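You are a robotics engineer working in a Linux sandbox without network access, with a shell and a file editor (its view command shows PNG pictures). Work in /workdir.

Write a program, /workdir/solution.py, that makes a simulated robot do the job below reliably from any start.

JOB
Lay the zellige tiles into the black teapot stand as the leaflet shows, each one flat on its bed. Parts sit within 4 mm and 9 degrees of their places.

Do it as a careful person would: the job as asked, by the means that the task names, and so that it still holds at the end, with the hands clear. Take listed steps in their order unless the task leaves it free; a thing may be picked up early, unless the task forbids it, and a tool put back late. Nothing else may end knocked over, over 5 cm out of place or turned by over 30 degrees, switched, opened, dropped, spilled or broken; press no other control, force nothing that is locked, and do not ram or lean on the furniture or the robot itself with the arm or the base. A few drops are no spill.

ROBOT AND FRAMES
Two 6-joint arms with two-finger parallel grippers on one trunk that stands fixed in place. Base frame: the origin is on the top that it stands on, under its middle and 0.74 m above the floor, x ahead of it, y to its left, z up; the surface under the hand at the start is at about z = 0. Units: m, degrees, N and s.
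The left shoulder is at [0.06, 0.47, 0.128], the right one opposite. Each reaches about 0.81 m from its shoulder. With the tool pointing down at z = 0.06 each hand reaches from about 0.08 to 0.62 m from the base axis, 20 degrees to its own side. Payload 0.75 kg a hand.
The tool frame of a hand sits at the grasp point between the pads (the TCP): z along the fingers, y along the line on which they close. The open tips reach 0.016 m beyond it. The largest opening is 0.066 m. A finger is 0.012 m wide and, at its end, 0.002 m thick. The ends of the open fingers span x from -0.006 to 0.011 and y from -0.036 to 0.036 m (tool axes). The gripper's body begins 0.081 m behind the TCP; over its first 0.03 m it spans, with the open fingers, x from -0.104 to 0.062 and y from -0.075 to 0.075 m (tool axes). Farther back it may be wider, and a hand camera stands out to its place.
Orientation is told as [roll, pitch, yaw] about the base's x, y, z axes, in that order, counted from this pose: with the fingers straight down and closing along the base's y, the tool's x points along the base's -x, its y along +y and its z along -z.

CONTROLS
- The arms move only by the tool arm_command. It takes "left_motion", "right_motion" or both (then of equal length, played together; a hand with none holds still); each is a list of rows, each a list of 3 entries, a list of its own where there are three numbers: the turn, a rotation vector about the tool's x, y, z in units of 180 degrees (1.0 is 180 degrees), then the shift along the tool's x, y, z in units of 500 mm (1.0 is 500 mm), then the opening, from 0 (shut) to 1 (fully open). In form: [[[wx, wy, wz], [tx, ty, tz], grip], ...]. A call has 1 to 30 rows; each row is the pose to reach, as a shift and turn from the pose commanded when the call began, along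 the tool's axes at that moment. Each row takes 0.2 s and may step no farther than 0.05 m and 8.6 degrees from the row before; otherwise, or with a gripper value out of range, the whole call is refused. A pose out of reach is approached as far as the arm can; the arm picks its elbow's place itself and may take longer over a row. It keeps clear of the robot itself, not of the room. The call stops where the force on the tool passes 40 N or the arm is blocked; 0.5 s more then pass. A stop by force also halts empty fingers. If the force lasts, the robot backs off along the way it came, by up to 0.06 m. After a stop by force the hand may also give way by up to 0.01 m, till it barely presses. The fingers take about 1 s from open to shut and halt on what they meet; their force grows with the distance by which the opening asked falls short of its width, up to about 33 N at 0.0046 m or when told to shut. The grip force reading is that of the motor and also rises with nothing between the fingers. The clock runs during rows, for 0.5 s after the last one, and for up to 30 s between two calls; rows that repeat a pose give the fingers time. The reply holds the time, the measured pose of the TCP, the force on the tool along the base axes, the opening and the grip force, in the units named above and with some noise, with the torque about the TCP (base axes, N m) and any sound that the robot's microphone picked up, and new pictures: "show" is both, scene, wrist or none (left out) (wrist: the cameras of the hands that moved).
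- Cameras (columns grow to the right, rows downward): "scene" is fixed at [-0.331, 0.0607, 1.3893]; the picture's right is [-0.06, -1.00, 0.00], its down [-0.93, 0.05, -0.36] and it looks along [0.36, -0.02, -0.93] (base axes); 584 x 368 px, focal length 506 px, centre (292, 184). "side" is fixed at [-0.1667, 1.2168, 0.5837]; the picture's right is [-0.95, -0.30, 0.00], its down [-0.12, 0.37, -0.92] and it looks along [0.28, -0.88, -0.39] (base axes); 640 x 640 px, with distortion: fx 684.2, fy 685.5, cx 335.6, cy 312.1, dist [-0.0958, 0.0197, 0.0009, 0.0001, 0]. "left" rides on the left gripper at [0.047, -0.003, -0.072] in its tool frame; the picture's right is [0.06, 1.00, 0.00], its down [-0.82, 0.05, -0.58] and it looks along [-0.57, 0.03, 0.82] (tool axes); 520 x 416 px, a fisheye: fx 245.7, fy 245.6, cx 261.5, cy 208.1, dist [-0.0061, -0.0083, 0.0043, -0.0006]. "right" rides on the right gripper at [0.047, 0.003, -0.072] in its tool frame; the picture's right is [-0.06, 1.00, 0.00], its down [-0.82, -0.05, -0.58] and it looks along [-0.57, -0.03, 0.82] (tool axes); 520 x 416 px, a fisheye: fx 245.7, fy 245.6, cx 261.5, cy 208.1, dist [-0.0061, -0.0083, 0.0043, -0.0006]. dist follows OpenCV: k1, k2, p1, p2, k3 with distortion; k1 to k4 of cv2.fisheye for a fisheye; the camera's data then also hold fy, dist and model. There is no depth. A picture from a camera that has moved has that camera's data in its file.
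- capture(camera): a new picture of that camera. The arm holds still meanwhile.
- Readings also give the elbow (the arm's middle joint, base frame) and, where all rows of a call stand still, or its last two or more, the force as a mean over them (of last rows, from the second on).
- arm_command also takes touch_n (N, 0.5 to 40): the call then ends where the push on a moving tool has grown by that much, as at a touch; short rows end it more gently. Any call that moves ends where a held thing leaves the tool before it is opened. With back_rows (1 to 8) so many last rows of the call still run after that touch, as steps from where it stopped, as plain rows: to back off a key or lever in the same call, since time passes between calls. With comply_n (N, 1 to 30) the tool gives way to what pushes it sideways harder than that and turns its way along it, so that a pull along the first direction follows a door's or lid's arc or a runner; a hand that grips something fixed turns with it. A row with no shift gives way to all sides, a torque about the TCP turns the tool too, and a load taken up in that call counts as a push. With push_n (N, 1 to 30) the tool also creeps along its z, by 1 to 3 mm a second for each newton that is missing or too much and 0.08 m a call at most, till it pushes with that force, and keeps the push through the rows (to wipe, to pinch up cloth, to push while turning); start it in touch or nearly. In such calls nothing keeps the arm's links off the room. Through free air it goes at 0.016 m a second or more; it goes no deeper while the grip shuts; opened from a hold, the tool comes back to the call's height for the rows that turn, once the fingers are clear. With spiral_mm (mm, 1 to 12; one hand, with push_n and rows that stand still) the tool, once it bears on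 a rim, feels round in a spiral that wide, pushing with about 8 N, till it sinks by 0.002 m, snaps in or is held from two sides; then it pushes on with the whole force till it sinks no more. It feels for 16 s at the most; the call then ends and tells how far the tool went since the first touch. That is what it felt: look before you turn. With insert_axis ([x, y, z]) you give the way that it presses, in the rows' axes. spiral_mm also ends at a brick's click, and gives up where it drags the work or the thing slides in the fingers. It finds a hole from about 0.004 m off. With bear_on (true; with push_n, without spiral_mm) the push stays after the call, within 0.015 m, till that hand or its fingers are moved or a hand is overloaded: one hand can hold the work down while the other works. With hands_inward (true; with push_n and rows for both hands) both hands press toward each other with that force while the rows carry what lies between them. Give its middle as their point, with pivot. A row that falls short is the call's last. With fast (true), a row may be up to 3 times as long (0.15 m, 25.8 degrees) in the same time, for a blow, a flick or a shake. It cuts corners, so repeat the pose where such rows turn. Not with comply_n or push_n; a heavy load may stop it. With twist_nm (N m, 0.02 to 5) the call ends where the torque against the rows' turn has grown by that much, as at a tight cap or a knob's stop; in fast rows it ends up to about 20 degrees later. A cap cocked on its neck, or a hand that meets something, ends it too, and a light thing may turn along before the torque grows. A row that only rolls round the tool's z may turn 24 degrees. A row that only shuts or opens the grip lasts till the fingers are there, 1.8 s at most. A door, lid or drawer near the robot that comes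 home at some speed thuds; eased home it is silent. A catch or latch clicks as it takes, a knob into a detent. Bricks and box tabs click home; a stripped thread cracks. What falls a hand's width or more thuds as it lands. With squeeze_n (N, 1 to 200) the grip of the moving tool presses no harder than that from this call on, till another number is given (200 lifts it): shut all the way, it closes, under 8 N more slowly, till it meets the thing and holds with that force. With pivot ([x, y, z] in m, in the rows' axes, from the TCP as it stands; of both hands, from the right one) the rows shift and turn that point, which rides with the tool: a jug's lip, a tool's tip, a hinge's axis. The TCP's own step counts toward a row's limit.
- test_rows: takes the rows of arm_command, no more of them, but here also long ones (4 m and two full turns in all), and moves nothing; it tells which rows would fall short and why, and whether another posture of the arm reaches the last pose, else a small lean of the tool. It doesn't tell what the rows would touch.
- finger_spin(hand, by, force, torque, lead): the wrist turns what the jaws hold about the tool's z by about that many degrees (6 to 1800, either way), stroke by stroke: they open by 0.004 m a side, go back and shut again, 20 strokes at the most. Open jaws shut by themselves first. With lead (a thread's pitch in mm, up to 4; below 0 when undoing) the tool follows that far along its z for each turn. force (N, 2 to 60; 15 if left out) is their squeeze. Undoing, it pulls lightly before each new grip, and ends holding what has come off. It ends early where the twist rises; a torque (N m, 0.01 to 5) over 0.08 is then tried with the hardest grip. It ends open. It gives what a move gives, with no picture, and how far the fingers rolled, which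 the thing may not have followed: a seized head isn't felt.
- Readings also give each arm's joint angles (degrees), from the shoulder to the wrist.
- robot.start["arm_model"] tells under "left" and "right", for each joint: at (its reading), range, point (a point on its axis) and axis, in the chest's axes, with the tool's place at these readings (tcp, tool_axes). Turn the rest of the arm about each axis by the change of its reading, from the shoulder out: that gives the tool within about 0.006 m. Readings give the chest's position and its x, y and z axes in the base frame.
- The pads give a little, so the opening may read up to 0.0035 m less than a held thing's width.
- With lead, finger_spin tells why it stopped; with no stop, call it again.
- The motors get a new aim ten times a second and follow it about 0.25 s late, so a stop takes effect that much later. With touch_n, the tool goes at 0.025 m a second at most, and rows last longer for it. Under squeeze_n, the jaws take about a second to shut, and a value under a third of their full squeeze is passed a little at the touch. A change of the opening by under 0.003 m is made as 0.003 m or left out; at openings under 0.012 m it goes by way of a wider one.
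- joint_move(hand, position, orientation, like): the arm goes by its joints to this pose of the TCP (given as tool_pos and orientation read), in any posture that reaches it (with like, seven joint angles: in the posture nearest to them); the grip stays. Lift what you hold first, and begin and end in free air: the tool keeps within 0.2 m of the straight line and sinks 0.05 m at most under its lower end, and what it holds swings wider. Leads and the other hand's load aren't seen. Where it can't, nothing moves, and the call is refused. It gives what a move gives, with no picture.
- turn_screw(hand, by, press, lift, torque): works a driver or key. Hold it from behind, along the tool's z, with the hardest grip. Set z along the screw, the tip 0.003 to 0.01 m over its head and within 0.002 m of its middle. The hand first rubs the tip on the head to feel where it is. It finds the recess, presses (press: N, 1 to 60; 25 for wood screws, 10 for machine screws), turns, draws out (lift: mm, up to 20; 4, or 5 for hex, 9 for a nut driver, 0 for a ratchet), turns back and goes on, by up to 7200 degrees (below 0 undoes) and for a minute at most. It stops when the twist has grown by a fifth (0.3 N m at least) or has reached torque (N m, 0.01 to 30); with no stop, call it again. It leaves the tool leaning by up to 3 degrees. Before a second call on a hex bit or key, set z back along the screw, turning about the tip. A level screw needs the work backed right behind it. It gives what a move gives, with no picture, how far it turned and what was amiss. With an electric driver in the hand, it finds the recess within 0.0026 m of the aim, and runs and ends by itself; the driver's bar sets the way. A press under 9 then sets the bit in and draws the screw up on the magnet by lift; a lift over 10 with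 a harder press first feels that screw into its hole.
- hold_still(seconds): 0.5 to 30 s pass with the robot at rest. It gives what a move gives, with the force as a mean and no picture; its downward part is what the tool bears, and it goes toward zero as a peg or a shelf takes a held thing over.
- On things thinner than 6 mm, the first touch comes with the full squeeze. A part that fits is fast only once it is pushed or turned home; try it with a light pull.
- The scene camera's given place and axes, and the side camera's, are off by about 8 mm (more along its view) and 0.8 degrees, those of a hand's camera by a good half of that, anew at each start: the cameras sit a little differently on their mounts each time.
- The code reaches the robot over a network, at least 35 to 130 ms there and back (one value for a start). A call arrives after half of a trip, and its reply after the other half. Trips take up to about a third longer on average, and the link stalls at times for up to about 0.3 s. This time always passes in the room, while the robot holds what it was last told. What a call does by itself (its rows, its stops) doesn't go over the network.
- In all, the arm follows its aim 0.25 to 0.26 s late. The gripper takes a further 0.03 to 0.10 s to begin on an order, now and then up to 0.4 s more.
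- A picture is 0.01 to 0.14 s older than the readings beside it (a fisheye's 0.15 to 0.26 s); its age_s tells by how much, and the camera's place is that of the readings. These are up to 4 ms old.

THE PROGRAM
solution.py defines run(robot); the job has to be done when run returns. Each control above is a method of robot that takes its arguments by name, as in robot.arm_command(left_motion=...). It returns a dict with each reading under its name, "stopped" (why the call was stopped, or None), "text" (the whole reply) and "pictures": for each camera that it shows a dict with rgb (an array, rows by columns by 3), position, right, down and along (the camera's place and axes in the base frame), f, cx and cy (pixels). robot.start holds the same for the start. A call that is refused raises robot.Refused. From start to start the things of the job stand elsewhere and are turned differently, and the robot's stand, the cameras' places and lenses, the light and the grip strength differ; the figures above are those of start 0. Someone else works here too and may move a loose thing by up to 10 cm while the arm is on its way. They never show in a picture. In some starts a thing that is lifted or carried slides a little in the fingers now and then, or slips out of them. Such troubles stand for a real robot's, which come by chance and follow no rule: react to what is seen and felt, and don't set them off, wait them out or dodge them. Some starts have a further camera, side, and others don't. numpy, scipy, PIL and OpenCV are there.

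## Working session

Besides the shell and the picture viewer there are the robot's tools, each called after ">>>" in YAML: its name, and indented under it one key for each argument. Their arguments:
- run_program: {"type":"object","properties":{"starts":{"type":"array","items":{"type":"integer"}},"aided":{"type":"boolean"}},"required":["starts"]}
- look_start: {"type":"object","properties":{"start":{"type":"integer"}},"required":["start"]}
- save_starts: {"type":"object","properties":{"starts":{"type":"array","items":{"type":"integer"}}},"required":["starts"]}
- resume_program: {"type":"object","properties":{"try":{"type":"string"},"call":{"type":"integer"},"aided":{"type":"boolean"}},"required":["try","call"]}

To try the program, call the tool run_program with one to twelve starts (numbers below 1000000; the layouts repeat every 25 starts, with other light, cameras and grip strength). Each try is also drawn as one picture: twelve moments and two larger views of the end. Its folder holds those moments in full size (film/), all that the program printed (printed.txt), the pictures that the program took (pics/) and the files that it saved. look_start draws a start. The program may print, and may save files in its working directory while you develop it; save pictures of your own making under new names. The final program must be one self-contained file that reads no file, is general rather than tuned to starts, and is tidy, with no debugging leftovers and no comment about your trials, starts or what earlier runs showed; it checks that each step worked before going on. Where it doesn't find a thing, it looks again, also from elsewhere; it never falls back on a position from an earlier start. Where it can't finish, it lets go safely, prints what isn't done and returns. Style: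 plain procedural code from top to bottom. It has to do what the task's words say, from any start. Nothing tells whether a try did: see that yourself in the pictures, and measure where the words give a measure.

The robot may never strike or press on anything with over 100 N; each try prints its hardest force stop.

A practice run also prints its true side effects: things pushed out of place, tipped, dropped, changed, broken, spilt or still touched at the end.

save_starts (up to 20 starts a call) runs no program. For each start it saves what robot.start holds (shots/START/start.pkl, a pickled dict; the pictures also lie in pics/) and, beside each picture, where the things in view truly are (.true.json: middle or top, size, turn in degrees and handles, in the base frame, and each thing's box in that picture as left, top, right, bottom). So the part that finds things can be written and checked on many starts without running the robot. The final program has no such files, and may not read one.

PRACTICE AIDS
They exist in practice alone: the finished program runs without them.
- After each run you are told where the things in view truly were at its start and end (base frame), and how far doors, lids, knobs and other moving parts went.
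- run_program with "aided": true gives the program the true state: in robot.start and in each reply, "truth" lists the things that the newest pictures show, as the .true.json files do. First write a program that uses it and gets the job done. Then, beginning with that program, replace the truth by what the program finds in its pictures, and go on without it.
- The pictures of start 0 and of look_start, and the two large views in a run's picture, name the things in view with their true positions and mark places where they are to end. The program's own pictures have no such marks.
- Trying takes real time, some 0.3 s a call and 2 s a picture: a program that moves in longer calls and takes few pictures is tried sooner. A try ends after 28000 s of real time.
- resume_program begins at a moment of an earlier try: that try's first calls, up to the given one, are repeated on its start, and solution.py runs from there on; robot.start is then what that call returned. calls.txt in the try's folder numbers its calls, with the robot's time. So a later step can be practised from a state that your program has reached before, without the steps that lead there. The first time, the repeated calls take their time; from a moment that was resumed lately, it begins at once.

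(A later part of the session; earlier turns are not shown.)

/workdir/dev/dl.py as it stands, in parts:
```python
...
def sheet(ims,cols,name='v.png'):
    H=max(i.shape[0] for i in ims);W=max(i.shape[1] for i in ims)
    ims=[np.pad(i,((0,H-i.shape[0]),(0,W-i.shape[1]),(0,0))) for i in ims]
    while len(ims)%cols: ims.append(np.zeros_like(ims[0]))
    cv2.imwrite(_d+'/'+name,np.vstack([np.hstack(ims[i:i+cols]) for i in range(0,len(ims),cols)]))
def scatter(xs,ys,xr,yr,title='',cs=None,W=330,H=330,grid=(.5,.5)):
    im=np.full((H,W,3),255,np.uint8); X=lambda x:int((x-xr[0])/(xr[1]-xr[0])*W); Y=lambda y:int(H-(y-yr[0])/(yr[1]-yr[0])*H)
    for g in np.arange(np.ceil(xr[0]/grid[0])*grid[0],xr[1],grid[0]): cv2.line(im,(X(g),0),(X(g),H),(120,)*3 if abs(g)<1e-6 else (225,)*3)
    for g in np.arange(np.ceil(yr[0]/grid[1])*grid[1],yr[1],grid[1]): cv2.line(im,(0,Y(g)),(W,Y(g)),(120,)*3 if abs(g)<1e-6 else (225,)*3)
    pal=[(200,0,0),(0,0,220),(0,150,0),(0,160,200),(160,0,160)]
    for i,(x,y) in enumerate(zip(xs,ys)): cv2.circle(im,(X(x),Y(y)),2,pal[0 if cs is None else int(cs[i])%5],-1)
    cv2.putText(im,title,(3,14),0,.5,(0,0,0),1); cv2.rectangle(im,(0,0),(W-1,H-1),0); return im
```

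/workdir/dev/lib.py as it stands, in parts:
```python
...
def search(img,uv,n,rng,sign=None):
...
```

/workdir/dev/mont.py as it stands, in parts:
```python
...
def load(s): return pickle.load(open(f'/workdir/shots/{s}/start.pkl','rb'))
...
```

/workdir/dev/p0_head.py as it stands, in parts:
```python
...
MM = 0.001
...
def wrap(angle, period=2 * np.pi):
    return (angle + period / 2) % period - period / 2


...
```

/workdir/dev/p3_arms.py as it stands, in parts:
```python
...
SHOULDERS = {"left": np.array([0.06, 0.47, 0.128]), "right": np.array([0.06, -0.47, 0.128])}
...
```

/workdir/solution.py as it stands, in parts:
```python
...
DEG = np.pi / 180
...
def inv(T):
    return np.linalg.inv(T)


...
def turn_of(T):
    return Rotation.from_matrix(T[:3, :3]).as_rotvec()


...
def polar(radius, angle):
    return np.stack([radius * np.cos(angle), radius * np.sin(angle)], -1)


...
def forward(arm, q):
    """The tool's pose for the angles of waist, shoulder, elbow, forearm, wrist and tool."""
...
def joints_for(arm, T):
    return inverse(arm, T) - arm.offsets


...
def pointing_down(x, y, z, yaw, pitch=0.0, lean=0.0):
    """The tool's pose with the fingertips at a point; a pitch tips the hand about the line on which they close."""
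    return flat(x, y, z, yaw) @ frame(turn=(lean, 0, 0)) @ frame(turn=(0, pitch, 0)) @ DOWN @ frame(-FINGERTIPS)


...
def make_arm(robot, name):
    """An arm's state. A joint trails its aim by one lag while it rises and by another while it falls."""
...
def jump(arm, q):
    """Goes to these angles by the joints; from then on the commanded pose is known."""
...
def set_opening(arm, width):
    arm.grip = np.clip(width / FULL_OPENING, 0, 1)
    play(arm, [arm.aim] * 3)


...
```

>>> run_program:
  starts: [0]
  aided: true

```text
start 0: the program ran to its end; ended at 459 s after 272 calls; force stops 0; side effects: none; picture: runs/014_start0/film.png
truly, at the start (base frame, m): teapot stand middle [0.285, 0.0, 0.013], turned -90.0 degrees; star tile middle [0.438, -0.078, 0.008], turned -84.0 degrees; petal tile middle [0.34, 0.157, 0.008], turned 12.0 degrees; diamond tile middle [0.329, 0.442, 0.008], turned -155.0 degrees; diamond tile middle [0.04, 0.104, 0.008], turned 96.0 degrees; petal tile middle [0.236, 0.194, 0.008], turned 142.0 degrees; diamond tile middle [0.433, -0.165, 0.008], turned 39.0 degrees; diamond tile middle [0.351, -0.266, 0.008], turned 125.0 degrees; diamond tile middle [0.476, 0.373, 0.008], turned -34.0 degrees; petal tile middle [0.294, -0.392, 0.008], turned 74.0 degrees; diamond tile middle [0.429, 0.135, 0.008], turned -133.0 degrees; petal tile middle [0.404, 0.241, 0.008], turned 132.0 degrees; diamond tile middle [0.138, -0.065, 0.008], turned 19.0 degrees; diamond tile middle [0.387, -0.335, 0.008], turned 129.0 degrees; petal tile middle [0.162, -0.373, 0.008], turned -113.0 degrees; petal tile middle [0.152, -0.313, 0.008], turned -15.0 degrees
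truly, at the end (base frame, m): teapot stand middle [0.285, 0.0, 0.013], turned -90.0 degrees; star tile middle [0.285, 0.001, 0.025], turned -90.0 degrees; petal tile middle [0.329, 0.018, 0.025], turned 22.0 degrees; diamond tile middle [0.329, 0.442, 0.008], turned -155.0 degrees; diamond tile middle [0.04, 0.104, 0.008], turned 96.0 degrees; petal tile middle [0.302, 0.044, 0.025], turned 67.0 degrees; diamond tile middle [0.433, -0.165, 0.008], turned 39.0 degrees; diamond tile middle [0.351, -0.266, 0.008], turned 125.0 degrees; diamond tile middle [0.476, 0.373, 0.008], turned -34.0 degrees; petal tile middle [0.329, -0.016, 0.025], turned -23.0 degrees; diamond tile middle [0.429, 0.135, 0.008], turned -133.0 degrees; petal tile middle [0.266, 0.044, 0.025], turned 112.0 degrees; diamond tile middle [0.138, -0.065, 0.008], turned 19.0 degrees; diamond tile middle [0.387, -0.335, 0.008], turned 129.0 degrees; petal tile middle [0.162, -0.373, 0.008], turned -113.0 degrees; petal tile middle [0.303, -0.044, 0.025], turned -68.0 degrees
 o=_st(arm,goal,across,up); LOG('    settle z',round(tips_of(goal)[2]*1000,1),o,G.calls-c,pose_error(tool_pose(arm),goal)*[1000,1000,1000,1/DEG,1/DEG,1/DEG],'F',arm.reply[arm.name+'_force']); return o
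                 ~~~^^^^^^^^^^^^^^^^^^^^
  File "solution.py", line 566, in settle
    nudge(arm, goal)
    ~~~~~^^^^^^^^^^^
  File "solution.py", line 553, in nudge
    play(arm, aims + aims[-1:])
    ~~~~^^^^^^^^^^^^^^^^^^^^^^^
  File "solution.py", line 501, in play
    raise Setback(f"the {arm.name} arm was stopped: {arm.reply['stopped']}")
<run_path>.Setback: the right arm was stopped: None

laid 8 pics 71 cpu 17
```

```bash
cd /workdir/runs/014_start0; sed -n '15,75p' log.txt | cut -c1-200; echo ...; grep -n "laid\|PLAN" log.txt | cut -c1-260; tail -32 log.txt | head -12 | cut -c1-200
```

```text
setup [array([-0.2,  0.2, -0.3,  1.8,  0.3,  0.8]), array([-0.1, -0.1, -0.4,  1.2, -0.9, -4.4])] [287.7   2.3   0.    0.    0.    0.4] [526.7 -25.7   0.    0.    0.    2. ]
  pic 14 call 35 t=88 right tips [280.8 -99.4 274.1] open 66.0
  pic 15 call 37 t=92 right tips [ 276.8 -311.9  284.5] open 66.0
  pic 16 call 39 t=96 right tips [ 278.6 -520.9  283.4] open 66.0
  pic 17 call 42 t=105 left tips [279.9  99.8 278.8] open 66.0
  pic 18 call 44 t=109 left tips [279.2 309.4 281. ] open 66.0
survey {'star': 1, 'blue': 4, 'green': 4, 'white': 8}
PLAN star ('right', np.float64(0.4), array([442.2, -73.1,  16.1]), 7, 'tilt', 0, 'direct', np.True_, 'room', 52)
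  pic 19 call 47 t=118 right tips [439.7 -72.2  43.7] open 66.0
    settle z 25.2 True 1 [-0.3 -0.5  1.3  0.2  0.1  0.1] F [5.0, 4.4, -0.1]
  pic 20 call 49 t=120 right tips [441.2 -75.2  23.7] open 66.0
    settle z 21.1 True 0 [-0.2 -0.3 -2.6  0.2  0.1  0.1] F [4.2, 4.5, 1.4]
    settle z 7.1 True 3 [-1.3 -0.2 -0.7 -0.  -0.1  0.1] F [-5.7, -4.6, 0.2]
 take [ 0.5 -0.   0.7  0.   0.  -0. ] 50.5
  pic 21 call 56 t=130 right tips [286.    5.4  53.5] open 50.5
   held d [-0.2  0.1 -0.2  0.1 -0.7 -0.6] [68.1 75.5] tile [285.6   5.1  62.6] tilt 0.7
   stand d [ 0.1 -0.2  0.2 -0.1 -0.3  0. ] 0.74 432
    settle z 46.1 True 1 [ 1.6  0.6 -0.5  0.1  0.4 -0.1] F [3.2, 8.9, -1.3]
    settle z 36.8 True 3 [-0.  -0.2  1.   0.5 -0.1 -0.1] F [-1.9, -4.9, -0.3]
  pic 22 call 61 t=137 right tips [288.    2.8  35.8] open 50.2
   held d [ 0.1  0.1 -0.  -0.4  0.1  0.1] [68.  75.5] tile [287.8   2.7  44.9] tilt 0.9
   stand d [ 0.2  0.   0.2 -0.1 -0.  -0. ] 0.71 413
    settle z 36.6 True 0 [ 0.  -0.3  0.8  0.8 -0.2 -0.2] F [-2.2, -3.9, -0.5]
  pic 23 call 62 t=138 right tips [288.1   2.8  35.8] open 50.2
   held d [ 0.  -0.   0.  -0.  -0.1 -0. ] [68.8 76.4] tile [287.9   2.7  44.9] tilt 1.0
   stand d [-0.  -0.1 -0.   0.   0.   0. ] 0.72 418
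    settle z 36.0 True 0 [-0.1 -0.3  0.2  0.8 -0.1 -0.2] F [-2.6, -3.7, -0.2]
    settle z 25.7 True 2 [ 0.5 -0.1  0.1  0.2 -0.2 -0.1] F [1.1, 2.9, 1.1]
  pic 24 call 69 t=148 right tips [289.1   0.3  57. ] open 61.1
 laid star 0.0 s(-1.0,0.0,0d,z25,t0)
PLAN blue ('left', np.float64(0.2), array([405. , 243.8,  16.4]), 133, 'tilt', 0, 'direct', np.True_, 'room', 70)
  pic 25 call 72 t=155 left tips [406.6 239.6  50.6] open 37.0
 take None 37.0
PLAN blue ('left', np.float64(0.0), array([367. , 211.5,  15.7]), 133, 'tilt', 0, 'direct', np.True_, 'room', 103)
  pic 26 call 75 t=159 left tips [368.2 211.   47.9] open 37.0
    settle z 24.2 True 1 [-0.1 -0.1 -0.2 -0.  -0.   0.3] F [1.4, -0.4, 2.2]
  pic 27 call 77 t=162 left tips [368.  210.3  24.1] open 37.0
    settle z 20.0 True 0 [ 0.  -0.  -4.1 -0.  -0.   0.6] F [0.6, -0.2, 1.9]
    settle z 7.0 True 6 [ 0.  -0.1  0.   0.2  0.5 -0.2] F [1.2, -1.2, 2.0]
 take [-0.1  0.  -0.   0.   0.   0. ] 20.8
  pic 28 call 87 t=175 left tips [266.4  48.5  55.7] open 20.8
   held d [-3.2  0.1  0.3 -0.3  0.7  0.2] [86.6 40.7] tile [266.8  47.3  65. ] tilt 0.7
   stand d [ 0.2 -0.1 -0.3 -0.1 -0.1 -0. ] 0.73 390
    settle z 45.3 True 1 [-0.1  0.7  0.5  0.1  0.7  0.1] F [-0.1, 0.0, 2.2]
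    settle z 36.0 True 3 [-0.5 -0.3  1.7 -0.4  0.7  0.2] F [3.6, -5.7, -1.4]
  pic 29 call 92 t=182 left tips [267.4  52.   34.4] open 20.8
   held d [ 0.   0.   0.  -0.3  0.4 -0.1] [91.6 43.1] tile [267.8  50.7  43.8] tilt 1.2
   stand d [-0.   0.1  0.2  0.  -0.1 -0. ] 0.69 298
    settle z 35.8 True 1 [-0.1 -0.1 -0.3 -0.2  0.8  0. ] F [-2.9, 7.1, -0.8]
  pic 30 call 94 t=184 left tips [269.   47.3  36.1] open 20.8
   held d [ 0.  -0.  -0.1 -0.2  0.2  0. ] [91.3 42.9] tile [269.3  46.   45.4] tilt 1.2
   stand d [ 0.1  0.1 -0.2  0.1  0.1  0. ] 0.68 330
    settle z 35.2 True 0 [-0.   0.1 -0.9  0.   1.1  0. ] F [-3.9, 7.1, -0.3]
    settle z 24.9 True 2 [ 0.4  0.5  0.7 -1.   0.4  0. ] F [0.3, -1.1, -2.6]
  pic 31 call 101 t=193 left tips [268.2  47.7  56.8] open 28.1
 laid blue 112.5 s(-1.0,0.0,0d,z25,t0) p(0.6,0.7,-0d,z25,t0)
PLAN blue ('left', np.float64(0.3), array([342.2, 160.6,  16.7]), 12, 'tilt', 0, 'direct', np.True_, 'room', 101)
  pic 32 call 103 t=197 left tips [341.3 159.1  53.2] open 37.0
    settle z 24.1 True 1 [ 0.6 -1.   0.2  0.1 -0.2 -0.3] F [0.8, -0.7, 2.6]
  pic 33 call 105 t=200 left tips [338.9 160.4  23.7] open 37.0
    settle z 20.1 True 0 [ 0.4 -0.8 -3.6  0.1 -0.2 -0.4] F [0.4, 0.2, 2.2]
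...
22:PLAN star ('right', np.float64(0.4), array([442.2, -73.1,  16.1]), 7, 'tilt', 0, 'direct', np.True_, 'room', 52)
44: laid star 0.0 s(-1.0,0.0,0d,z25,t0)
45:PLAN blue ('left', np.float64(0.2), array([405. , 243.8,  16.4]), 133, 'tilt', 0, 'direct', np.True_, 'room', 70)
48:PLAN blue ('left', np.float64(0.0), array([367. , 211.5,  15.7]), 133, 'tilt', 0, 'direct', np.True_, 'room', 103)
70: laid blue 112.5 s(-1.0,0.0,0d,z25,t0) p(0.6,0.7,-0d,z25,t0)
71:PLAN blue ('left', np.float64(0.3), array([342.2, 160.6,  16.7]), 12, 'tilt', 0, 'direct', np.True_, 'room', 101)
93: laid blue 22.5 s(-1.0,0.0,0d,z25,t0) p(-0.1,-1.1,0d,z25,t0) p(0.6,0.7,-0d,z25,t0)
94:PLAN blue ('right', np.float64(0.4), array([ 156.9, -311.7,   15.9]), -13, 'tilt', 0, 'direct', np.True_, 'room', 35)
116: laid blue 292.5 s(-1.0,0.0,0d,z25,t0) p(-0.1,-1.1,0d,z25,t0) p(0.6,0.7,-0d,z25,t0) p(0.2,-0.2,-1d,z25,t0)
117:PLAN blue ('right', np.float64(0.5), array([  98.1, -206.6,   16.2]), 131, 'tilt', 0, 'direct', np.True_, 'room', 69)
120:PLAN blue ('right', np.float64(0.1), array([ 100.5, -209.3,   16.6]), -50, 'tilt', 0, 'direct', np.True_, 'room', 69)
142: laid blue 202.5 s(-1.0,0.0,0d,z25,t0) p(-0.1,-1.1,0d,z25,t0) p(0.6,0.7,-0d,z25,t0) p(0.2,-0.2,-1d,z25,t0)
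143:PLAN green ('left', np.float64(0.2), array([262.5, 369.8,  15.3]), 100, 'tilt', 0, 'direct', np.True_, 'room', 90)
165: laid green 157.5 s(-1.0,0.0,0d,z25,t0) p(-0.1,-1.1,0d,z25,t0) p(0.6,0.7,-0d,z25,t0) p(0.2,-0.2,-1d,z25,t0)
166:PLAN green ('right', np.float64(0.2), array([ 300.4, -388.9,   15.8]), 75, 'tilt', 0, 'direct', np.True_, 'room', 112)
188: laid green 337.5 s(-1.0,0.0,0d,z25,t0) p(0.2,-0.2,-1d,z25,t0) p(-0.5,2.1,-1d,z25,t0) p(0.6,0.7,-0d,z25,t0) p(0.2,-0.2,-1d,z25,t0)
189:PLAN green ('left', np.float64(0.3), array([236. , 196.9,  15.8]), 142, 'tilt', 0, 'direct', np.True_, 'room', 185)
211: laid green 67.5 s(-1.0,0.0,0d,z25,t0) p(0.2,-0.2,-1d,z25,t0) p(-0.1,1.1,-1d,z25,t0) p(-0.5,2.1,-1d,z25,t0) p(0.6,0.7,-0d,z25,t0) p(0.2,-0.2,-1d,z25,t0)
212:PLAN green ('right', np.float64(1.5), array([ 166.9, -371. ,   17.3]), -112, 'tilt', 0, 'direct', np.True_, 'room', 18)
    settle z 24.2 True 1 [ 1.  -0.2  0.   0.1 -0.1 -0.3] F [0.9, -0.2, 2.1]
  pic 68 call 263 t=444 left tips [302.4  48.1  59.2] open 28.1
 laid green 67.5 s(-1.0,0.0,0d,z25,t0) p(0.2,-0.2,-1d,z25,t0) p(-0.1,1.1,-1d,z25,t0) p(-0.5,2.1,-1d,z25,t0) p(0.6,0.7,-0d,z25,t0) p(0.2,-0.2,-1d,z25,t0)
PLAN green ('right', np.float64(1.5), array([ 166.9, -371. ,   17.3]), -112, 'tilt', 0, 'direct', np.True_, 'room', 18)
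  pic 69 call 266 t=452 right tips [ 166.  -369.2   50.9] open 37.0
    settle z 25.4 True 1 [ 0.  -0.1 -2.  -0.3  0.3 -0.9] F [-0.4, 1.8, 3.5]
  pic 70 call 268 t=455 right tips [ 167.4 -370.    27.2] open 37.0
    settle z 21.2 True 1 [ 0.6  0.8 -0.   0.7 -0.6 -0. ] F [-1.2, -0.6, 1.2]
Traceback (most recent call last):
  File "solution.py", line 1099, in run
    try: _run(robot)
         ~~~~^^^^^^^
```

View /workdir/runs/014_start0/film.png

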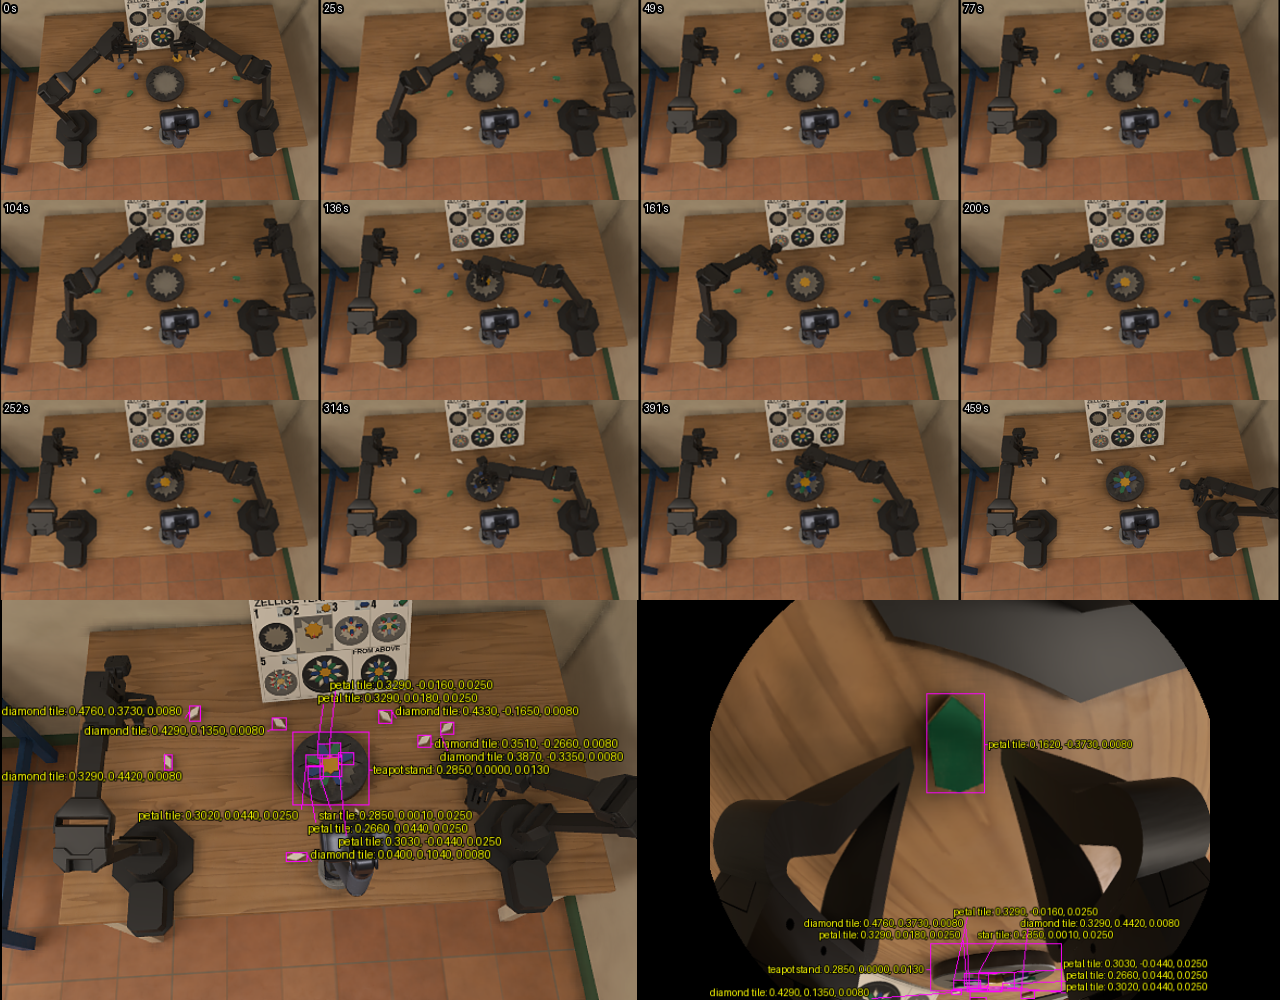

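```bash
cd /workdir/dev; tail -5 ../runs/014_start0/calls.txt; cat > e10.py <<'E'
def run(robot):
    print(robot.start['text'][:1500])
    a=make_arm(robot,'right'); print(a.q/DEG)
    r=robot.test_rows(right_motion=[[[0,0,0],[0,0,0.01],.5],[[0,0,0],[0,0,0.03],.5]]); print(r['text'])
    r=robot.arm_command(right_motion=[[[0,0,0],[0,0,0],.56]]); print(r['text'][:1500])
E
cat p[0-3]_*.py e10.py > ../solution.py
```

```text
268 453.9 s arm_command
269 454.7 s arm_command
270 456.6 s arm_command
271 457.6 s arm_command
272 458.6 s arm_command
```

>>> resume_program:
  try: "014_start0"
  call: 272

```text
start 0: the program crashed; ended at 459 s after 0 calls; force stops 0; side effects: none; picture: runs/015_start0/film.png
truly, at the start (base frame, m): teapot stand middle [0.285, 0.0, 0.013], turned -90.0 degrees; star tile middle [0.438, -0.078, 0.008], turned -84.0 degrees; petal tile middle [0.34, 0.157, 0.008], turned 12.0 degrees; diamond tile middle [0.329, 0.442, 0.008], turned -155.0 degrees; diamond tile middle [0.04, 0.104, 0.008], turned 96.0 degrees; petal tile middle [0.236, 0.194, 0.008], turned 142.0 degrees; diamond tile middle [0.433, -0.165, 0.008], turned 39.0 degrees; diamond tile middle [0.351, -0.266, 0.008], turned 125.0 degrees; diamond tile middle [0.476, 0.373, 0.008], turned -34.0 degrees; petal tile middle [0.294, -0.392, 0.008], turned 74.0 degrees; diamond tile middle [0.429, 0.135, 0.008], turned -133.0 degrees; petal tile middle [0.404, 0.241, 0.008], turned 132.0 degrees; diamond tile middle [0.138, -0.065, 0.008], turned 19.0 degrees; diamond tile middle [0.387, -0.335, 0.008], turned 129.0 degrees; petal tile middle [0.162, -0.373, 0.008], turned -113.0 degrees; petal tile middle [0.152, -0.313, 0.008], turned -15.0 degrees
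truly, at the end (base frame, m): teapot stand middle [0.285, 0.0, 0.013], turned -90.0 degrees; star tile middle [0.285, 0.001, 0.025], turned -90.0 degrees; petal tile middle [0.329, 0.018, 0.025], turned 22.0 degrees; diamond tile middle [0.329, 0.442, 0.008], turned -155.0 degrees; diamond tile middle [0.04, 0.104, 0.008], turned 96.0 degrees; petal tile middle [0.302, 0.044, 0.025], turned 67.0 degrees; diamond tile middle [0.433, -0.165, 0.008], turned 39.0 degrees; diamond tile middle [0.351, -0.266, 0.008], turned 125.0 degrees; diamond tile middle [0.476, 0.373, 0.008], turned -34.0 degrees; petal tile middle [0.329, -0.016, 0.025], turned -23.0 degrees; diamond tile middle [0.429, 0.135, 0.008], turned -133.0 degrees; petal tile middle [0.266, 0.044, 0.025], turned 112.0 degrees; diamond tile middle [0.138, -0.065, 0.008], turned 19.0 degrees; diamond tile middle [0.387, -0.335, 0.008], turned 129.0 degrees; petal tile middle [0.162, -0.373, 0.008], turned -113.0 degrees; petal tile middle [0.303, -0.044, 0.025], turned -68.0 degrees
time: 458.6
left_tool_pos: [0.299, 0.4542, 0.2614]
left_orientation: [-1.9, -1.8, 1.0]
left_force: [2.0, -0.6, 1.5]
left_wrist_torque: [0.02, -0.03, -0.04]
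left_grip_width: 0.0281
left_grasp_force: 0.0
left_joint angles: [2.3, -23.5, 0.0, 107.0, 1.8, 94.6, 3.4]
left_elbow: [-0.0051, 0.473, 0.4271]
right_tool_pos: [0.1664, -0.3735, 0.0345]
right_orientation: [-0.1, 2.7, 63.7]
right_force: [-1.6, 0.0, 1.6]
right_wrist_torque: [-0.08, 0.06, 0.05]
right_grip_width: 0.037
right_grasp_force: 0.0
right_joint angles: [43.7, -26.4, 0.0, 155.5, -1.3, 53.4, -19.3]
right_elbow: [0.002, -0.525, 0.4228]
right hand out of reach, approached as far as the arm can: row 2 (row 2: the arm would meet the robot's body; short by 0.006 m and 1.0 degrees)
right joints allow a turn about the tool's z of: [30.0, 0.0]
chest position: [-0.0, 0.0001, 0.1281]
chest axes: [[1.0, 0.0, 0.0], [0.0, 1.0, 0.0], [0.0, 0.0, 1.0]]
Traceback (most recent call last):
  File "solution.py", line 570, in run
    a=make_arm(robot,'right'); print(a.q/DEG)
  File "solution.py", line 473, in make_arm
    arm.mount = inv(tool_pose(arm)) @ given_pose(robot.start["pictures"][name])
                                                 ~~~~~~~~~~~~~~~~~~~~~~~^^^^^^
KeyError: 'right'
```

```bash
cd /workdir/dev; cat > e10.py <<'E'
import re
def run(robot):
    a=make_arm(robot,'right'); S=a.shoulder[:2]
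    def probe(poses,grip):
        rows=[inv(forward(a,a.aim))@T for T in poses]
        r=robot.test_rows(right_motion=[[(turn_of(T)/np.pi).tolist(),(T[:3,3]/.5).tolist(),grip] for T in rows])
        return r
    shown=0
    for name,c,az in (('base',S,20*DEG),('mast',np.zeros(2),-40*DEG)):
      for grip,z in ((.56,.005),(1.,.005),(.56,.05)):
        for pitch,lean in ((0,0),(-10,0),(10,0),(-22,0),(22,0),(0,11),(0,-11)):
            if (grip==1 or z>.01) and (pitch or lean): continue
            out=[]
            for yaw in range(-150,181,30):
                y=az+yaw*DEG; q=joints_for(a,pointing_down(*(c+polar(.24,az)),.07,y))
                if abs(q[5])>172*DEG: q[5]=np.sign(q[5])*172*DEG
                if pitch==0 and lean==0 and grip<1 and z<.01 or True:
                    a.grip=grip; jump(a,q); 
                    if abs(a.opening-grip*.066)>.003: set_opening(a,grip*.066)
                rs=np.arange(.215,.069,-.005)
                r=probe([pointing_down(*(c+polar(x,az)),z,y,pitch*DEG,lean*DEG) for x in rs],grip)
                k=[k for k in r if 'fall short' in k]
                if not k: out.append('ok'); continue
                t=str(r[k[0]]); n=int(re.search(r'\d+',t).group())
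                if shown<2: print(r['text'][:700]); shown+=1
                out.append(f"{rs[n-1]*1000:.0f}{'' if 'body' in t else '?'}")
            print(name,grip,z,pitch,lean,' '.join(f'{o:>5}' for o in out))
E
cat p[0-3]_*.py e10.py > ../solution.py
```

```text
(no output)
```

>>> run_program:
  starts: [19]

```text
start 19: the program ran to its end; ended at 376 s after 437 calls; force stops 0; side effects: none; picture: runs/016_start19/film.png
truly, at the start (base frame, m): teapot stand middle [0.277, -0.004, 0.013], turned -93.0 degrees; star tile middle [0.32, -0.202, 0.008], turned -81.0 degrees; petal tile middle [0.26, 0.524, 0.008], turned -118.0 degrees; diamond tile middle [0.429, -0.048, 0.008], turned -99.0 degrees; diamond tile middle [0.218, 0.241, 0.008], turned 168.0 degrees; petal tile middle [0.333, 0.238, 0.008], turned 74.0 degrees; diamond tile middle [0.311, -0.296, 0.008], turned 130.0 degrees; diamond tile middle [0.245, 0.147, 0.008], turned -155.0 degrees; diamond tile middle [0.222, 0.381, 0.008], turned 58.0 degrees; petal tile middle [0.398, -0.416, 0.008], turned 90.0 degrees; diamond tile middle [0.309, 0.45, 0.008], turned -83.0 degrees; petal tile middle [0.192, 0.298, 0.008], turned 92.0 degrees; diamond tile middle [0.407, -0.213, 0.008], turned 159.0 degrees; diamond tile middle [0.416, -0.52, 0.008], turned -78.0 degrees; petal tile middle [0.218, -0.184, 0.008], turned 78.0 degrees; petal tile middle [0.09, -0.249, 0.008], turned -90.0 degrees
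truly, at the end (base frame, m): teapot stand middle [0.277, -0.004, 0.013], turned -93.0 degrees; star tile middle [0.32, -0.202, 0.008], turned -81.0 degrees; petal tile middle [0.26, 0.524, 0.008], turned -118.0 degrees; diamond tile middle [0.429, -0.048, 0.008], turned -99.0 degrees; diamond tile middle [0.218, 0.241, 0.008], turned 168.0 degrees; petal tile middle [0.333, 0.238, 0.008], turned 74.0 degrees; diamond tile middle [0.311, -0.296, 0.008], turned 130.0 degrees; diamond tile middle [0.245, 0.147, 0.008], turned -155.0 degrees; diamond tile middle [0.222, 0.381, 0.008], turned 58.0 degrees; petal tile middle [0.398, -0.416, 0.008], turned 90.0 degrees; diamond tile middle [0.309, 0.45, 0.008], turned -83.0 degrees; petal tile middle [0.192, 0.298, 0.008], turned 92.0 degrees; diamond tile middle [0.407, -0.213, 0.008], turned 159.0 degrees; diamond tile middle [0.416, -0.52, 0.008], turned -78.0 degrees; petal tile middle [0.218, -0.184, 0.008], turned 78.0 degrees; petal tile middle [0.09, -0.249, 0.008], turned -90.0 degrees
right hand would fall short: row 12, 13, 14, 15, 16, 17, 18, 19, 20, 21, 22, 23, 24, 25, 26, 27, 28, 29, 30 (row 12: the arm would meet the robot's body; short by 0.004 m and 0.0 degrees; no clear posture reaches the last pose from here)
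right hand would fall short: row 11, 12, 13, 14, 15, 16, 17, 18, 19, 20, 21, 22, 23, 24, 25, 26, 27, 28, 29, 30 (row 11: the arm would meet the robot's body; short by 0.004 m and 0.0 degrees; no clear posture reaches the last pose from here)
base 0.56 0.005 0 0   160   165   155   160   145   135   150   160   155   165   150  215?
base 0.56 0.005 -10 0   145   160   155   165   165   175   165   165   155   155   135  215?
base 0.56 0.005 10 0   170   165   155   150   130   120   140   155   155   170   165  215?
base 0.56 0.005 -22 0   130   150   175   195   185   205   180   195   170   145   120  215?
base 0.56 0.005 22 0   215   200   170   140   115   110   125   150   175   205   215   215
base 0.56 0.005 0 11   165   200   200   180   145   135   150   150   145   155   150   155
base 0.56 0.005 0 -11   150   150   145   150   145   130   155   190   200   190   170  215?
base 1.0 0.005 0 0   165   175   170   170   145   130   155   175   170   175   150  215?
base 0.56 0.05 0 0   145   150   145   145   130   120   135   145   145   145   135  215?
mast 0.56 0.005 0 0    85    95   100  180?    75    80    75    90   100    95    80   120
mast 0.56 0.005 -10 0    80    85   100  185?    80   100    85   105   100    85    70    90
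mast 0.56 0.005 10 0    90   110   100  170?    ok    ok    ok    85    95   110    90   155
mast 0.56 0.005 -22 0    ok    80    95  195?   100   120    95   115    95    80    ok    ok
mast 0.56 0.005 22 0   110   120    90  160?    ok    ok    ok    75    90   120   110   185
mast 0.56 0.005 0 11   125   105   120  215?    80    75    70    80    75    85    75   115
mast 0.56 0.005 0 -11    75    85    75    80    70    75    90   100   120   105   115   120
mast 1.0 0.005 0 0    85   105   100  180?    70    80    75   100   100   105    80   120
mast 0.56 0.05 0 0    90    75    80  180?    ok    ok    ok    ok    80    75    ok   110
```

```bash
cd /workdir/dev; cat > t7.py <<'E'
from dl import *
for s in range(20):
    T={}
    for f in glob.glob(f'../shots/{s}/pics/*.true.json'):
        tr=json.load(open(f)); tr=tr if isinstance(tr,list) else tr['things']
        for t in tr: T[tuple(t['centre'])]=t
    for t in T.values():
        if 'tile' not in t['name']: continue
        c=np.array(t['centre'][:2]); d=[c-S[:2] for S in SHOULDERS.values()]; d=min(d,key=np.linalg.norm); r=np.linalg.norm(d)
        if r<.18 or r>.58 or np.linalg.norm(c)<.125 or abs(c[1])>.6: print(s,t['name'],c,'r',round(r,3),'rel',round(wrap(t['yaw']*DEG-np.arctan2(d[1],d[0]),np.pi)/DEG),'az',round(np.arctan2(d[1],d[0])/DEG),'mast',round(np.linalg.norm(c),3))
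E
python3 t7.py
```

```text
0 diamond tile [0.04 0.1 ] r 0.367 rel 9 az -93 mast 0.111
0 petal tile [ 0.16 -0.37] r 0.141 rel 23 az 44 mast 0.407
1 star tile [ 0.11 -0.06] r 0.415 rel 56 az 83 mast 0.123
1 diamond tile [0.24 0.45] r 0.179 rel 65 az -8 mast 0.504
2 diamond tile [ 0.43 -0.01] r 0.594 rel -3 az 51 mast 0.432
4 diamond tile [0.17 0.38] r 0.142 rel 51 az -40 mast 0.414
4 petal tile [0.21 0.6 ] r 0.206 rel -71 az 41 mast 0.642
6 petal tile [0.1  0.33] r 0.15 rel 1 az -73 mast 0.343
6 diamond tile [ 0.1  -0.31] r 0.163 rel 19 az 75 mast 0.33
7 petal tile [0.19 0.41] r 0.141 rel 81 az -24 mast 0.454
7 diamond tile [0.1  0.05] r 0.421 rel 20 az -85 mast 0.107
7 petal tile [ 0.15 -0.33] r 0.168 rel -66 az 59 mast 0.358
8 star tile [ 0.23 -0.44] r 0.175 rel -14 az 9 mast 0.501
8 petal tile [ 0.19 -0.56] r 0.162 rel -78 az -36 mast 0.596
8 diamond tile [ 0.04 -0.32] r 0.15 rel 1 az 97 mast 0.324
9 petal tile [0.38 0.6 ] r 0.344 rel 54 az 22 mast 0.71
10 diamond tile [0.17 0.56] r 0.139 rel -36 az 39 mast 0.582
10 diamond tile [0.09 0.33] r 0.139 rel 82 az -77 mast 0.346
10 diamond tile [0.19 0.42] r 0.141 rel 26 az -21 mast 0.46
10 petal tile [0.27 0.64] r 0.267 rel 37 az 40 mast 0.694
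12 diamond tile [0.18 0.45] r 0.123 rel -38 az -11 mast 0.481
12 diamond tile [0.31 0.6 ] r 0.281 rel 47 az 28 mast 0.677
13 diamond tile [ 0.08 -0.34] r 0.126 rel 70 az 82 mast 0.354
14 star tile [ 0.03 -0.32] r 0.15 rel 56 az 100 mast 0.324
14 petal tile [0.26 0.61] r 0.242 rel -73 az 36 mast 0.665
14 diamond tile [0.05 0.09] r 0.385 rel 34 az -91 mast 0.1
14 diamond tile [-0.04 -0.11] r 0.376 rel 84 az 105 mast 0.112
16 petal tile [0.14 0.35] r 0.147 rel 55 az -55 mast 0.379
16 diamond tile [ 0.06 -0.1 ] r 0.366 rel 9 az 91 mast 0.118
16 diamond tile [0.47 0.01] r 0.619 rel 27 az -49 mast 0.468
18 petal tile [0.12 0.35] r 0.135 rel 29 az -65 mast 0.367
18 diamond tile [0.43 0.02] r 0.582 rel 79 az -50 mast 0.433
18 diamond tile [0.23 0.46] r 0.173 rel -71 az -3 mast 0.517
```

```bash
cd /workdir/dev; cat > e10.py <<'E'
import re,pickle
def run(robot):
    a=make_arm(robot,'right'); S=a.shoulder[:2]; rng=np.random.default_rng(0); R=[]
    def probe(poses,grip):
        rows=[inv(forward(a,a.aim))@T for T in poses]
        return robot.test_rows(right_motion=[[(turn_of(T)/np.pi).tolist(),(T[:3,3]/.5).tolist(),grip] for T in rows])
    for k in range(110):
        name='base' if k<80 else 'mast'
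        c,az=(S,rng.uniform(-30,110)*DEG) if name=='base' else (np.zeros(2),rng.uniform(-120,0)*DEG)
        yaw=az+rng.uniform(-160,160)*DEG; grip=rng.choice([.53,.56,.9,1.]); q=joints_for(a,pointing_down(*(c+polar(.24,az)),.1,yaw))
        if abs(q[5])>155*DEG: continue
        a.grip=grip; jump(a,q)
        if abs(a.opening-grip*.066)>.003: set_opening(a,grip*.066)
        for j in range(9):
            t=rng.uniform(0,36)*DEG*(j>0); d=az-yaw+rng.normal()*40*DEG; pitch,lean=t*np.cos(d),np.clip(-t*np.sin(d),-20*DEG,20*DEG); z=rng.choice([.004,.004,.05])
            rs=np.linspace(.206,.09,30)-(.04 if name=='mast' else 0)
            P=[pointing_down(*(c+polar(x,az)),z,yaw,pitch,lean) for x in rs]
            r=probe(P,float(grip)); key=[k for k in r if 'fall short' in k]
            t=str(r[key[0]]) if key else ''; n=int(re.search(r'\d+',t).group()) if key else 31
            R.append((name,az,yaw,pitch,lean,z,grip,rs,np.array(P),n,t))
    pickle.dump(R,open('guard.pkl','wb'))
E
cat p[0-3]_*.py e10.py > ../solution.py
```

```text
(no output)
```

>>> run_program:
  starts: [19]

```text
start 19: the program ran to its end; ended at 486 s after 1050 calls; force stops 0; side effects: none; picture: runs/017_start19/film.png
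truly, at the start (base frame, m): teapot stand middle [0.277, -0.004, 0.013], turned -93.0 degrees; star tile middle [0.32, -0.202, 0.008], turned -81.0 degrees; petal tile middle [0.26, 0.524, 0.008], turned -118.0 degrees; diamond tile middle [0.429, -0.048, 0.008], turned -99.0 degrees; diamond tile middle [0.218, 0.241, 0.008], turned 168.0 degrees; petal tile middle [0.333, 0.238, 0.008], turned 74.0 degrees; diamond tile middle [0.311, -0.296, 0.008], turned 130.0 degrees; diamond tile middle [0.245, 0.147, 0.008], turned -155.0 degrees; diamond tile middle [0.222, 0.381, 0.008], turned 58.0 degrees; petal tile middle [0.398, -0.416, 0.008], turned 90.0 degrees; diamond tile middle [0.309, 0.45, 0.008], turned -83.0 degrees; petal tile middle [0.192, 0.298, 0.008], turned 92.0 degrees; diamond tile middle [0.407, -0.213, 0.008], turned 159.0 degrees; diamond tile middle [0.416, -0.52, 0.008], turned -78.0 degrees; petal tile middle [0.218, -0.184, 0.008], turned 78.0 degrees; petal tile middle [0.09, -0.249, 0.008], turned -90.0 degrees
truly, at the end (base frame, m): teapot stand middle [0.277, -0.004, 0.013], turned -93.0 degrees; star tile middle [0.32, -0.202, 0.008], turned -81.0 degrees; petal tile middle [0.26, 0.524, 0.008], turned -118.0 degrees; diamond tile middle [0.429, -0.048, 0.008], turned -99.0 degrees; diamond tile middle [0.218, 0.241, 0.008], turned 168.0 degrees; petal tile middle [0.333, 0.238, 0.008], turned 74.0 degrees; diamond tile middle [0.311, -0.296, 0.008], turned 130.0 degrees; diamond tile middle [0.245, 0.147, 0.008], turned -155.0 degrees; diamond tile middle [0.222, 0.381, 0.008], turned 58.0 degrees; petal tile middle [0.398, -0.416, 0.008], turned 90.0 degrees; diamond tile middle [0.309, 0.45, 0.008], turned -83.0 degrees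; petal tile middle [0.192, 0.298, 0.008], turned 92.0 degrees; diamond tile middle [0.407, -0.213, 0.008], turned 159.0 degrees; diamond tile middle [0.416, -0.52, 0.008], turned -78.0 degrees; petal tile middle [0.218, -0.184, 0.008], turned 78.0 degrees; petal tile middle [0.09, -0.249, 0.008], turned -90.0 degrees
```

```bash
cd /workdir/dev; cat > t8.py <<'E'
from dl import *
from collections import Counter
import re
R=pickle.load(open('../runs/017_start19/guard.pkl','rb'))
print(Counter((r[0],re.sub(r'[\d.]+','',r[10][r[10].find('('):].split(';')[0])) for r in R))
B=[r for r in R if r[0]=='base' and ('body' in r[10] or r[9]==31)]
S=np.array([.06,-.47,0])
P=np.array([r[8] for r in B]); P[:,:,:3,3]-=S; N=np.array([r[9] for r in B]); op=np.array([r[6]*.033 for r in B])
def balls(x):
    # x y z r  opening-coupled
    return np.array([(x[0],x[1],x[2],x[3],1),(x[4],x[5],x[6],x[7],1),(x[8],x[9],x[10],x[11],0),(x[12],0,x[13],x[14],0),(x[15],x[16],x[17],x[18],0),(0,0,-200,x[19],0),(x[26],x[27],x[28],x[29],0)])
def clr(x,T,op):
    b=balls(x); b=np.r_[b,b*(1,-1,1,1,-1)]
    c=np.repeat(b[None,:,:3]*MM,len(T),0); c[:,:,1]+=op[:,None]*b[:,4]
    w=np.einsum('nij,nkj->nki',T[:,:3,:3],c)+T[:,None,:3,3]
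    rho=np.hypot(w[...,0],w[...,1]); d=[]
    for r,h in ((x[20],x[21]),(x[22],x[23]),(x[24],x[25])):
        a,bb=rho-r*MM,w[...,2]-h*MM
        d.append(np.hypot(np.maximum(a,0),np.maximum(bb,0))+np.minimum(np.maximum(a,bb),0))
    D=np.min(d,0)-b[:,3]*MM
    return D.min(1)*1000,D.argmin(1)%7,np.array(d)[:,np.arange(len(T)),D.argmin(1)].argmin(0)
i=np.arange(len(B)); k=np.clip(N-1,0,29); T=P[i,k].copy(); mid=(N>1)&(N<31); T[mid,:3,3]=(P[i,k][mid,:3,3]+P[i,k-1][mid,:3,3])/2
x0=np.array([3,2,10,12, 0,12,-45,28, 0,50,-95,35, 47,-85,27, -85,10,-115,40, 45, 100,20,60,80,50,170, -30,40,-110,30.])
def res(x):
    c=clr(x,T,op)[0]; return np.r_[np.where(N==31,np.minimum(c,0),np.where(N==1,np.maximum(c,0),c)),(x-x0)/8]
rng=np.random.default_rng(0)
f=min((least_squares(res,x0+rng.normal(size=len(x0))*4*(j>0),loss='soft_l1',f_scale=2) for j in range(6)),key=lambda f:f.cost)
print(balls(f.x).round(),f.x[20:26].round()); r=f.fun[:len(B)]; print(len(B),np.percentile(r,[0,1,5,25,50,75,95,99,100]))
c,w,cyl=clr(f.x,T,op); print(Counter(zip(w[mid].tolist(),cyl[mid].tolist())))
for j in np.argsort(-np.abs(r))[:12]: print(round(r[j],1),w[j],cyl[j],np.round([B[j][1]/DEG,wrap(B[j][2]-B[j][1])/DEG,B[j][3]/DEG,B[j][4]/DEG]),B[j][5],B[j][6],round(B[j][7][k[j]],3))
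pickle.dump(f.x,open('guard_x.pkl','wb'))
# mast
M=[r for r in R if r[0]=='mast' and ('body' in r[10] or r[9]==31)]
P=np.array([r[8] for r in M]); N=np.array([r[9] for r in M]); op=np.array([r[6]*.033 for r in M]); i=np.arange(len(M)); k=np.clip(N-1,0,29); T=P[i,k].copy(); mid=(N>1)&(N<31); T[mid,:3,3]=(P[i,k][mid,:3,3]+P[i,k-1][mid,:3,3])/2
def clm(y):
    b=balls(f.x); b=np.r_[b,b*(1,-1,1,1,-1)]
    c=np.repeat(b[None,:,:3]*MM,len(T),0); c[:,:,1]+=op[:,None]*b[:,4]
    w=np.einsum('nij,nkj->nki',T[:,:3,:3],c)+T[:,None,:3,3]; d=[]
    for x,r,h,sl in ((y[0],y[1],y[2],0),(y[3],y[4],y[5],0),(y[6],y[7],900,y[8]/100)):
        a,bb=np.hypot(w[...,0]-x*MM-sl*w[...,2],w[...,1])-r*MM,w[...,2]-h*MM
        d.append(np.hypot(np.maximum(a,0),np.maximum(bb,0))+np.minimum(np.maximum(a,bb),0))
    return (np.min(d,0)-b[:,3]*MM).min(1)*1000
y0=np.array([0,48,50,0,35,110,16,17,-33.])
g=least_squares(lambda y:np.r_[np.where(N==31,np.minimum(clm(y),0),np.where(N==1,np.maximum(clm(y),0),clm(y))),(y-y0)/8],y0,loss='soft_l1',f_scale=2)
print(g.x.round(),len(M),np.percentile(g.fun[:len(M)],[0,1,5,25,50,75,95,99,100]))
E
python3 t8.py
```

```text
Counter({('base', "(row : the arm would meet the robot's body"): 651, ('mast', "(row : the arm would meet the robot's body"): 215, ('mast', ''): 15, ('base', '(row : joint  at its end ( is at the shoulder)'): 6, ('mast', '(row : joint  at its end ( is at the shoulder)'): 3, ('mast', "(row : the arm can't take that pose from this posture"): 1})
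[[   1.    1.  -21.  -21.    1.]
 [ -13.   -2.  -89.   -2.    1.]
 [   4.   38.  -79.  -13.    0.]
 [  36.    0. -102.   10.    0.]
 [ -92.    0. -120.   19.    0.]
 [   0.    0. -200.   46.    0.]
 [ -43.   48. -134.   17.    0.]] [152. 112.  61.  80.  59. 166.]
651 [-13.5   -9.41  -6.26  -1.46  -0.11   1.79   5.39   7.66  11.04]
Counter({(0, 0): 365, (1, 0): 136, (3, 0): 85, (2, 0): 62, (4, 0): 3})
-13.5 0 0 [  86. -105.    1.  -20.] 0.004 0.56 0.122
-11.6 0 0 [  86. -105.  -10.  -20.] 0.004 0.56 0.122
-11.1 0 0 [ 90. -14.  18. -11.] 0.004 0.56 0.106
11.0 0 0 [-22. -52.   9. -19.] 0.004 1.0 0.15
-11.0 0 0 [ 68. 102. -13.  19.] 0.004 0.53 0.122
-10.7 0 0 [76. -1. 35. -4.] 0.004 0.56 0.094
-10.1 0 0 [ 68. 102.  -5.  17.] 0.004 0.53 0.126
9.7 0 0 [-22. -52.   4. -20.] 0.004 1.0 0.15
-9.4 0 0 [76. -1. 17. 20.] 0.004 0.56 0.106
-9.4 0 0 [ 76.  -1.  31. -14.] 0.004 0.56 0.098
-9.3 0 0 [ 65. -69.  -8. -20.] 0.004 0.56 0.126
-8.8 0 0 [  53. -126.  -28.    3.] 0.004 0.9 0.134
[ 13. 124.  53.   1.  90. 111.  15.  -1. -40.] 230 [-7.65 -6.59 -3.97 -1.75  0.13  1.17  3.48  5.31 15.48]
```

```bash
cd /workdir/dev; cat > t8b.py <<'E'
from dl import *
R=pickle.load(open('../runs/017_start19/guard.pkl','rb'))
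B=[r for r in R if r[0]=='base' and ('body' in r[10] or r[9]==31)]
S=np.array([.06,-.47,0])
P=np.array([r[8] for r in B]); P[:,:,:3,3]-=S; N=np.array([r[9] for r in B]); op=np.array([r[6]*.033 for r in B])
i=np.arange(len(B)); k=np.clip(N-1,0,29); T=P[i,k].copy(); mid=(N>1)&(N<31); T[mid,:3,3]=(P[i,k][mid,:3,3]+P[i,k-1][mid,:3,3])/2
def world(b,T,op):
    b=np.r_[b,b*(1,-1,1,1,-1)]
    c=np.repeat(b[None,:,:3]*MM,len(T),0); c[:,:,1]+=op[:,None]*b[:,4]
    return np.einsum('nij,nkj->nki',T[:,:3,:3],c)+T[:,None,:3,3],b[:,3]*MM
def balls(x): return np.c_[x[:24].reshape(6,4),[1,1,0,0,0,0]]
def clr(x,T,op):
    w,rad=world(balls(x),T,op); d=[]
    for cx,r,h in x[24:].reshape(-1,3):
        a,bb=np.hypot(w[...,0]-cx*MM,w[...,1])-r*MM,w[...,2]-h*MM
        d.append(np.hypot(np.maximum(a,0),np.maximum(bb,0))+np.minimum(np.maximum(a,bb),0))
    D=np.min(d,0)-rad
    return D.min(1)*1000,D.argmin(1)%6,np.array(d)[:,np.arange(len(T)),D.argmin(1)].argmin(0)
x0=np.array([3,2,10,12, 0,12,-45,28, 0,50,-95,35, 47,0,-85,27, -85,10,-115,40,  0,0,-200,45, 0,100,20, 0,80,80, 0,50,170.])
lo=np.full(len(x0),-np.inf); lo[3:24:4]=8
def res(x):
    c=clr(x,T,op)[0]; return np.r_[np.where(N==31,np.minimum(c,0),np.where(N==1,np.maximum(c,0),c)),(x-x0)/5]
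rng=np.random.default_rng(0)
f=min((least_squares(res,np.maximum(x0+rng.normal(size=len(x0))*5*(j>0),lo+1),bounds=(lo,np.inf),loss='soft_l1',f_scale=3) for j in range(10)),key=lambda f:f.cost)
print(balls(f.x).round(),f.x[24:].round()); r=f.fun[:len(B)]; print(len(B),np.percentile(r,[0,1,5,25,50,75,95,99,100]))
from collections import Counter
c,w,cyl=clr(f.x,T,op); print(Counter(zip(w[mid].tolist(),cyl[mid].tolist())))
az=np.array([b[1] for b in B])/DEG; yw=np.array([wrap(b[2]-b[1]) for b in B])/DEG; z=np.array([b[5] for b in B]); rr=np.array([b[7][kk] for b,kk in zip(B,k)])*1000
tl=np.array([np.hypot(b[3],b[4]) for b in B])/DEG
sheet([scatter(az,r,(-40,120),(-15,15),'res vs az',w,grid=(22.5,5),W=450),scatter(yw,r,(-180,180),(-15,15),'res vs yaw',w,grid=(45,5),W=450),scatter(az[z<.01],rr[z<.01],(-40,120),(80,200),'r vs az low',(tl//10)[z<.01],grid=(22.5,10),W=450),scatter(yw[z<.01],rr[z<.01],(-180,180),(80,200),'r vs yaw low',(tl//10)[z<.01],grid=(45,10),W=450)],4)
E
python3 t8b.py
```

```text
[[   2.    2.  -16.    8.    1.]
 [ -11.    8.  -37.    8.    1.]
 [  16.   52.  -88.   14.    0.]
 [  50.    5.  -97.   22.    0.]
 [ -75.   25. -110.   35.    0.]
 [   0.    0. -200.   45.    0.]] [-18. 118.  81.  10. 112.  96.   9.  27. 163.]
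651 [-13.33  -9.69  -7.32  -2.01  -0.2    2.25   6.02   8.54  10.83]
Counter({(0, 1): 235, (1, 1): 125, (2, 1): 100, (0, 0): 89, (4, 1): 37, (3, 1): 32, (1, 0): 32, (4, 2): 1})
```

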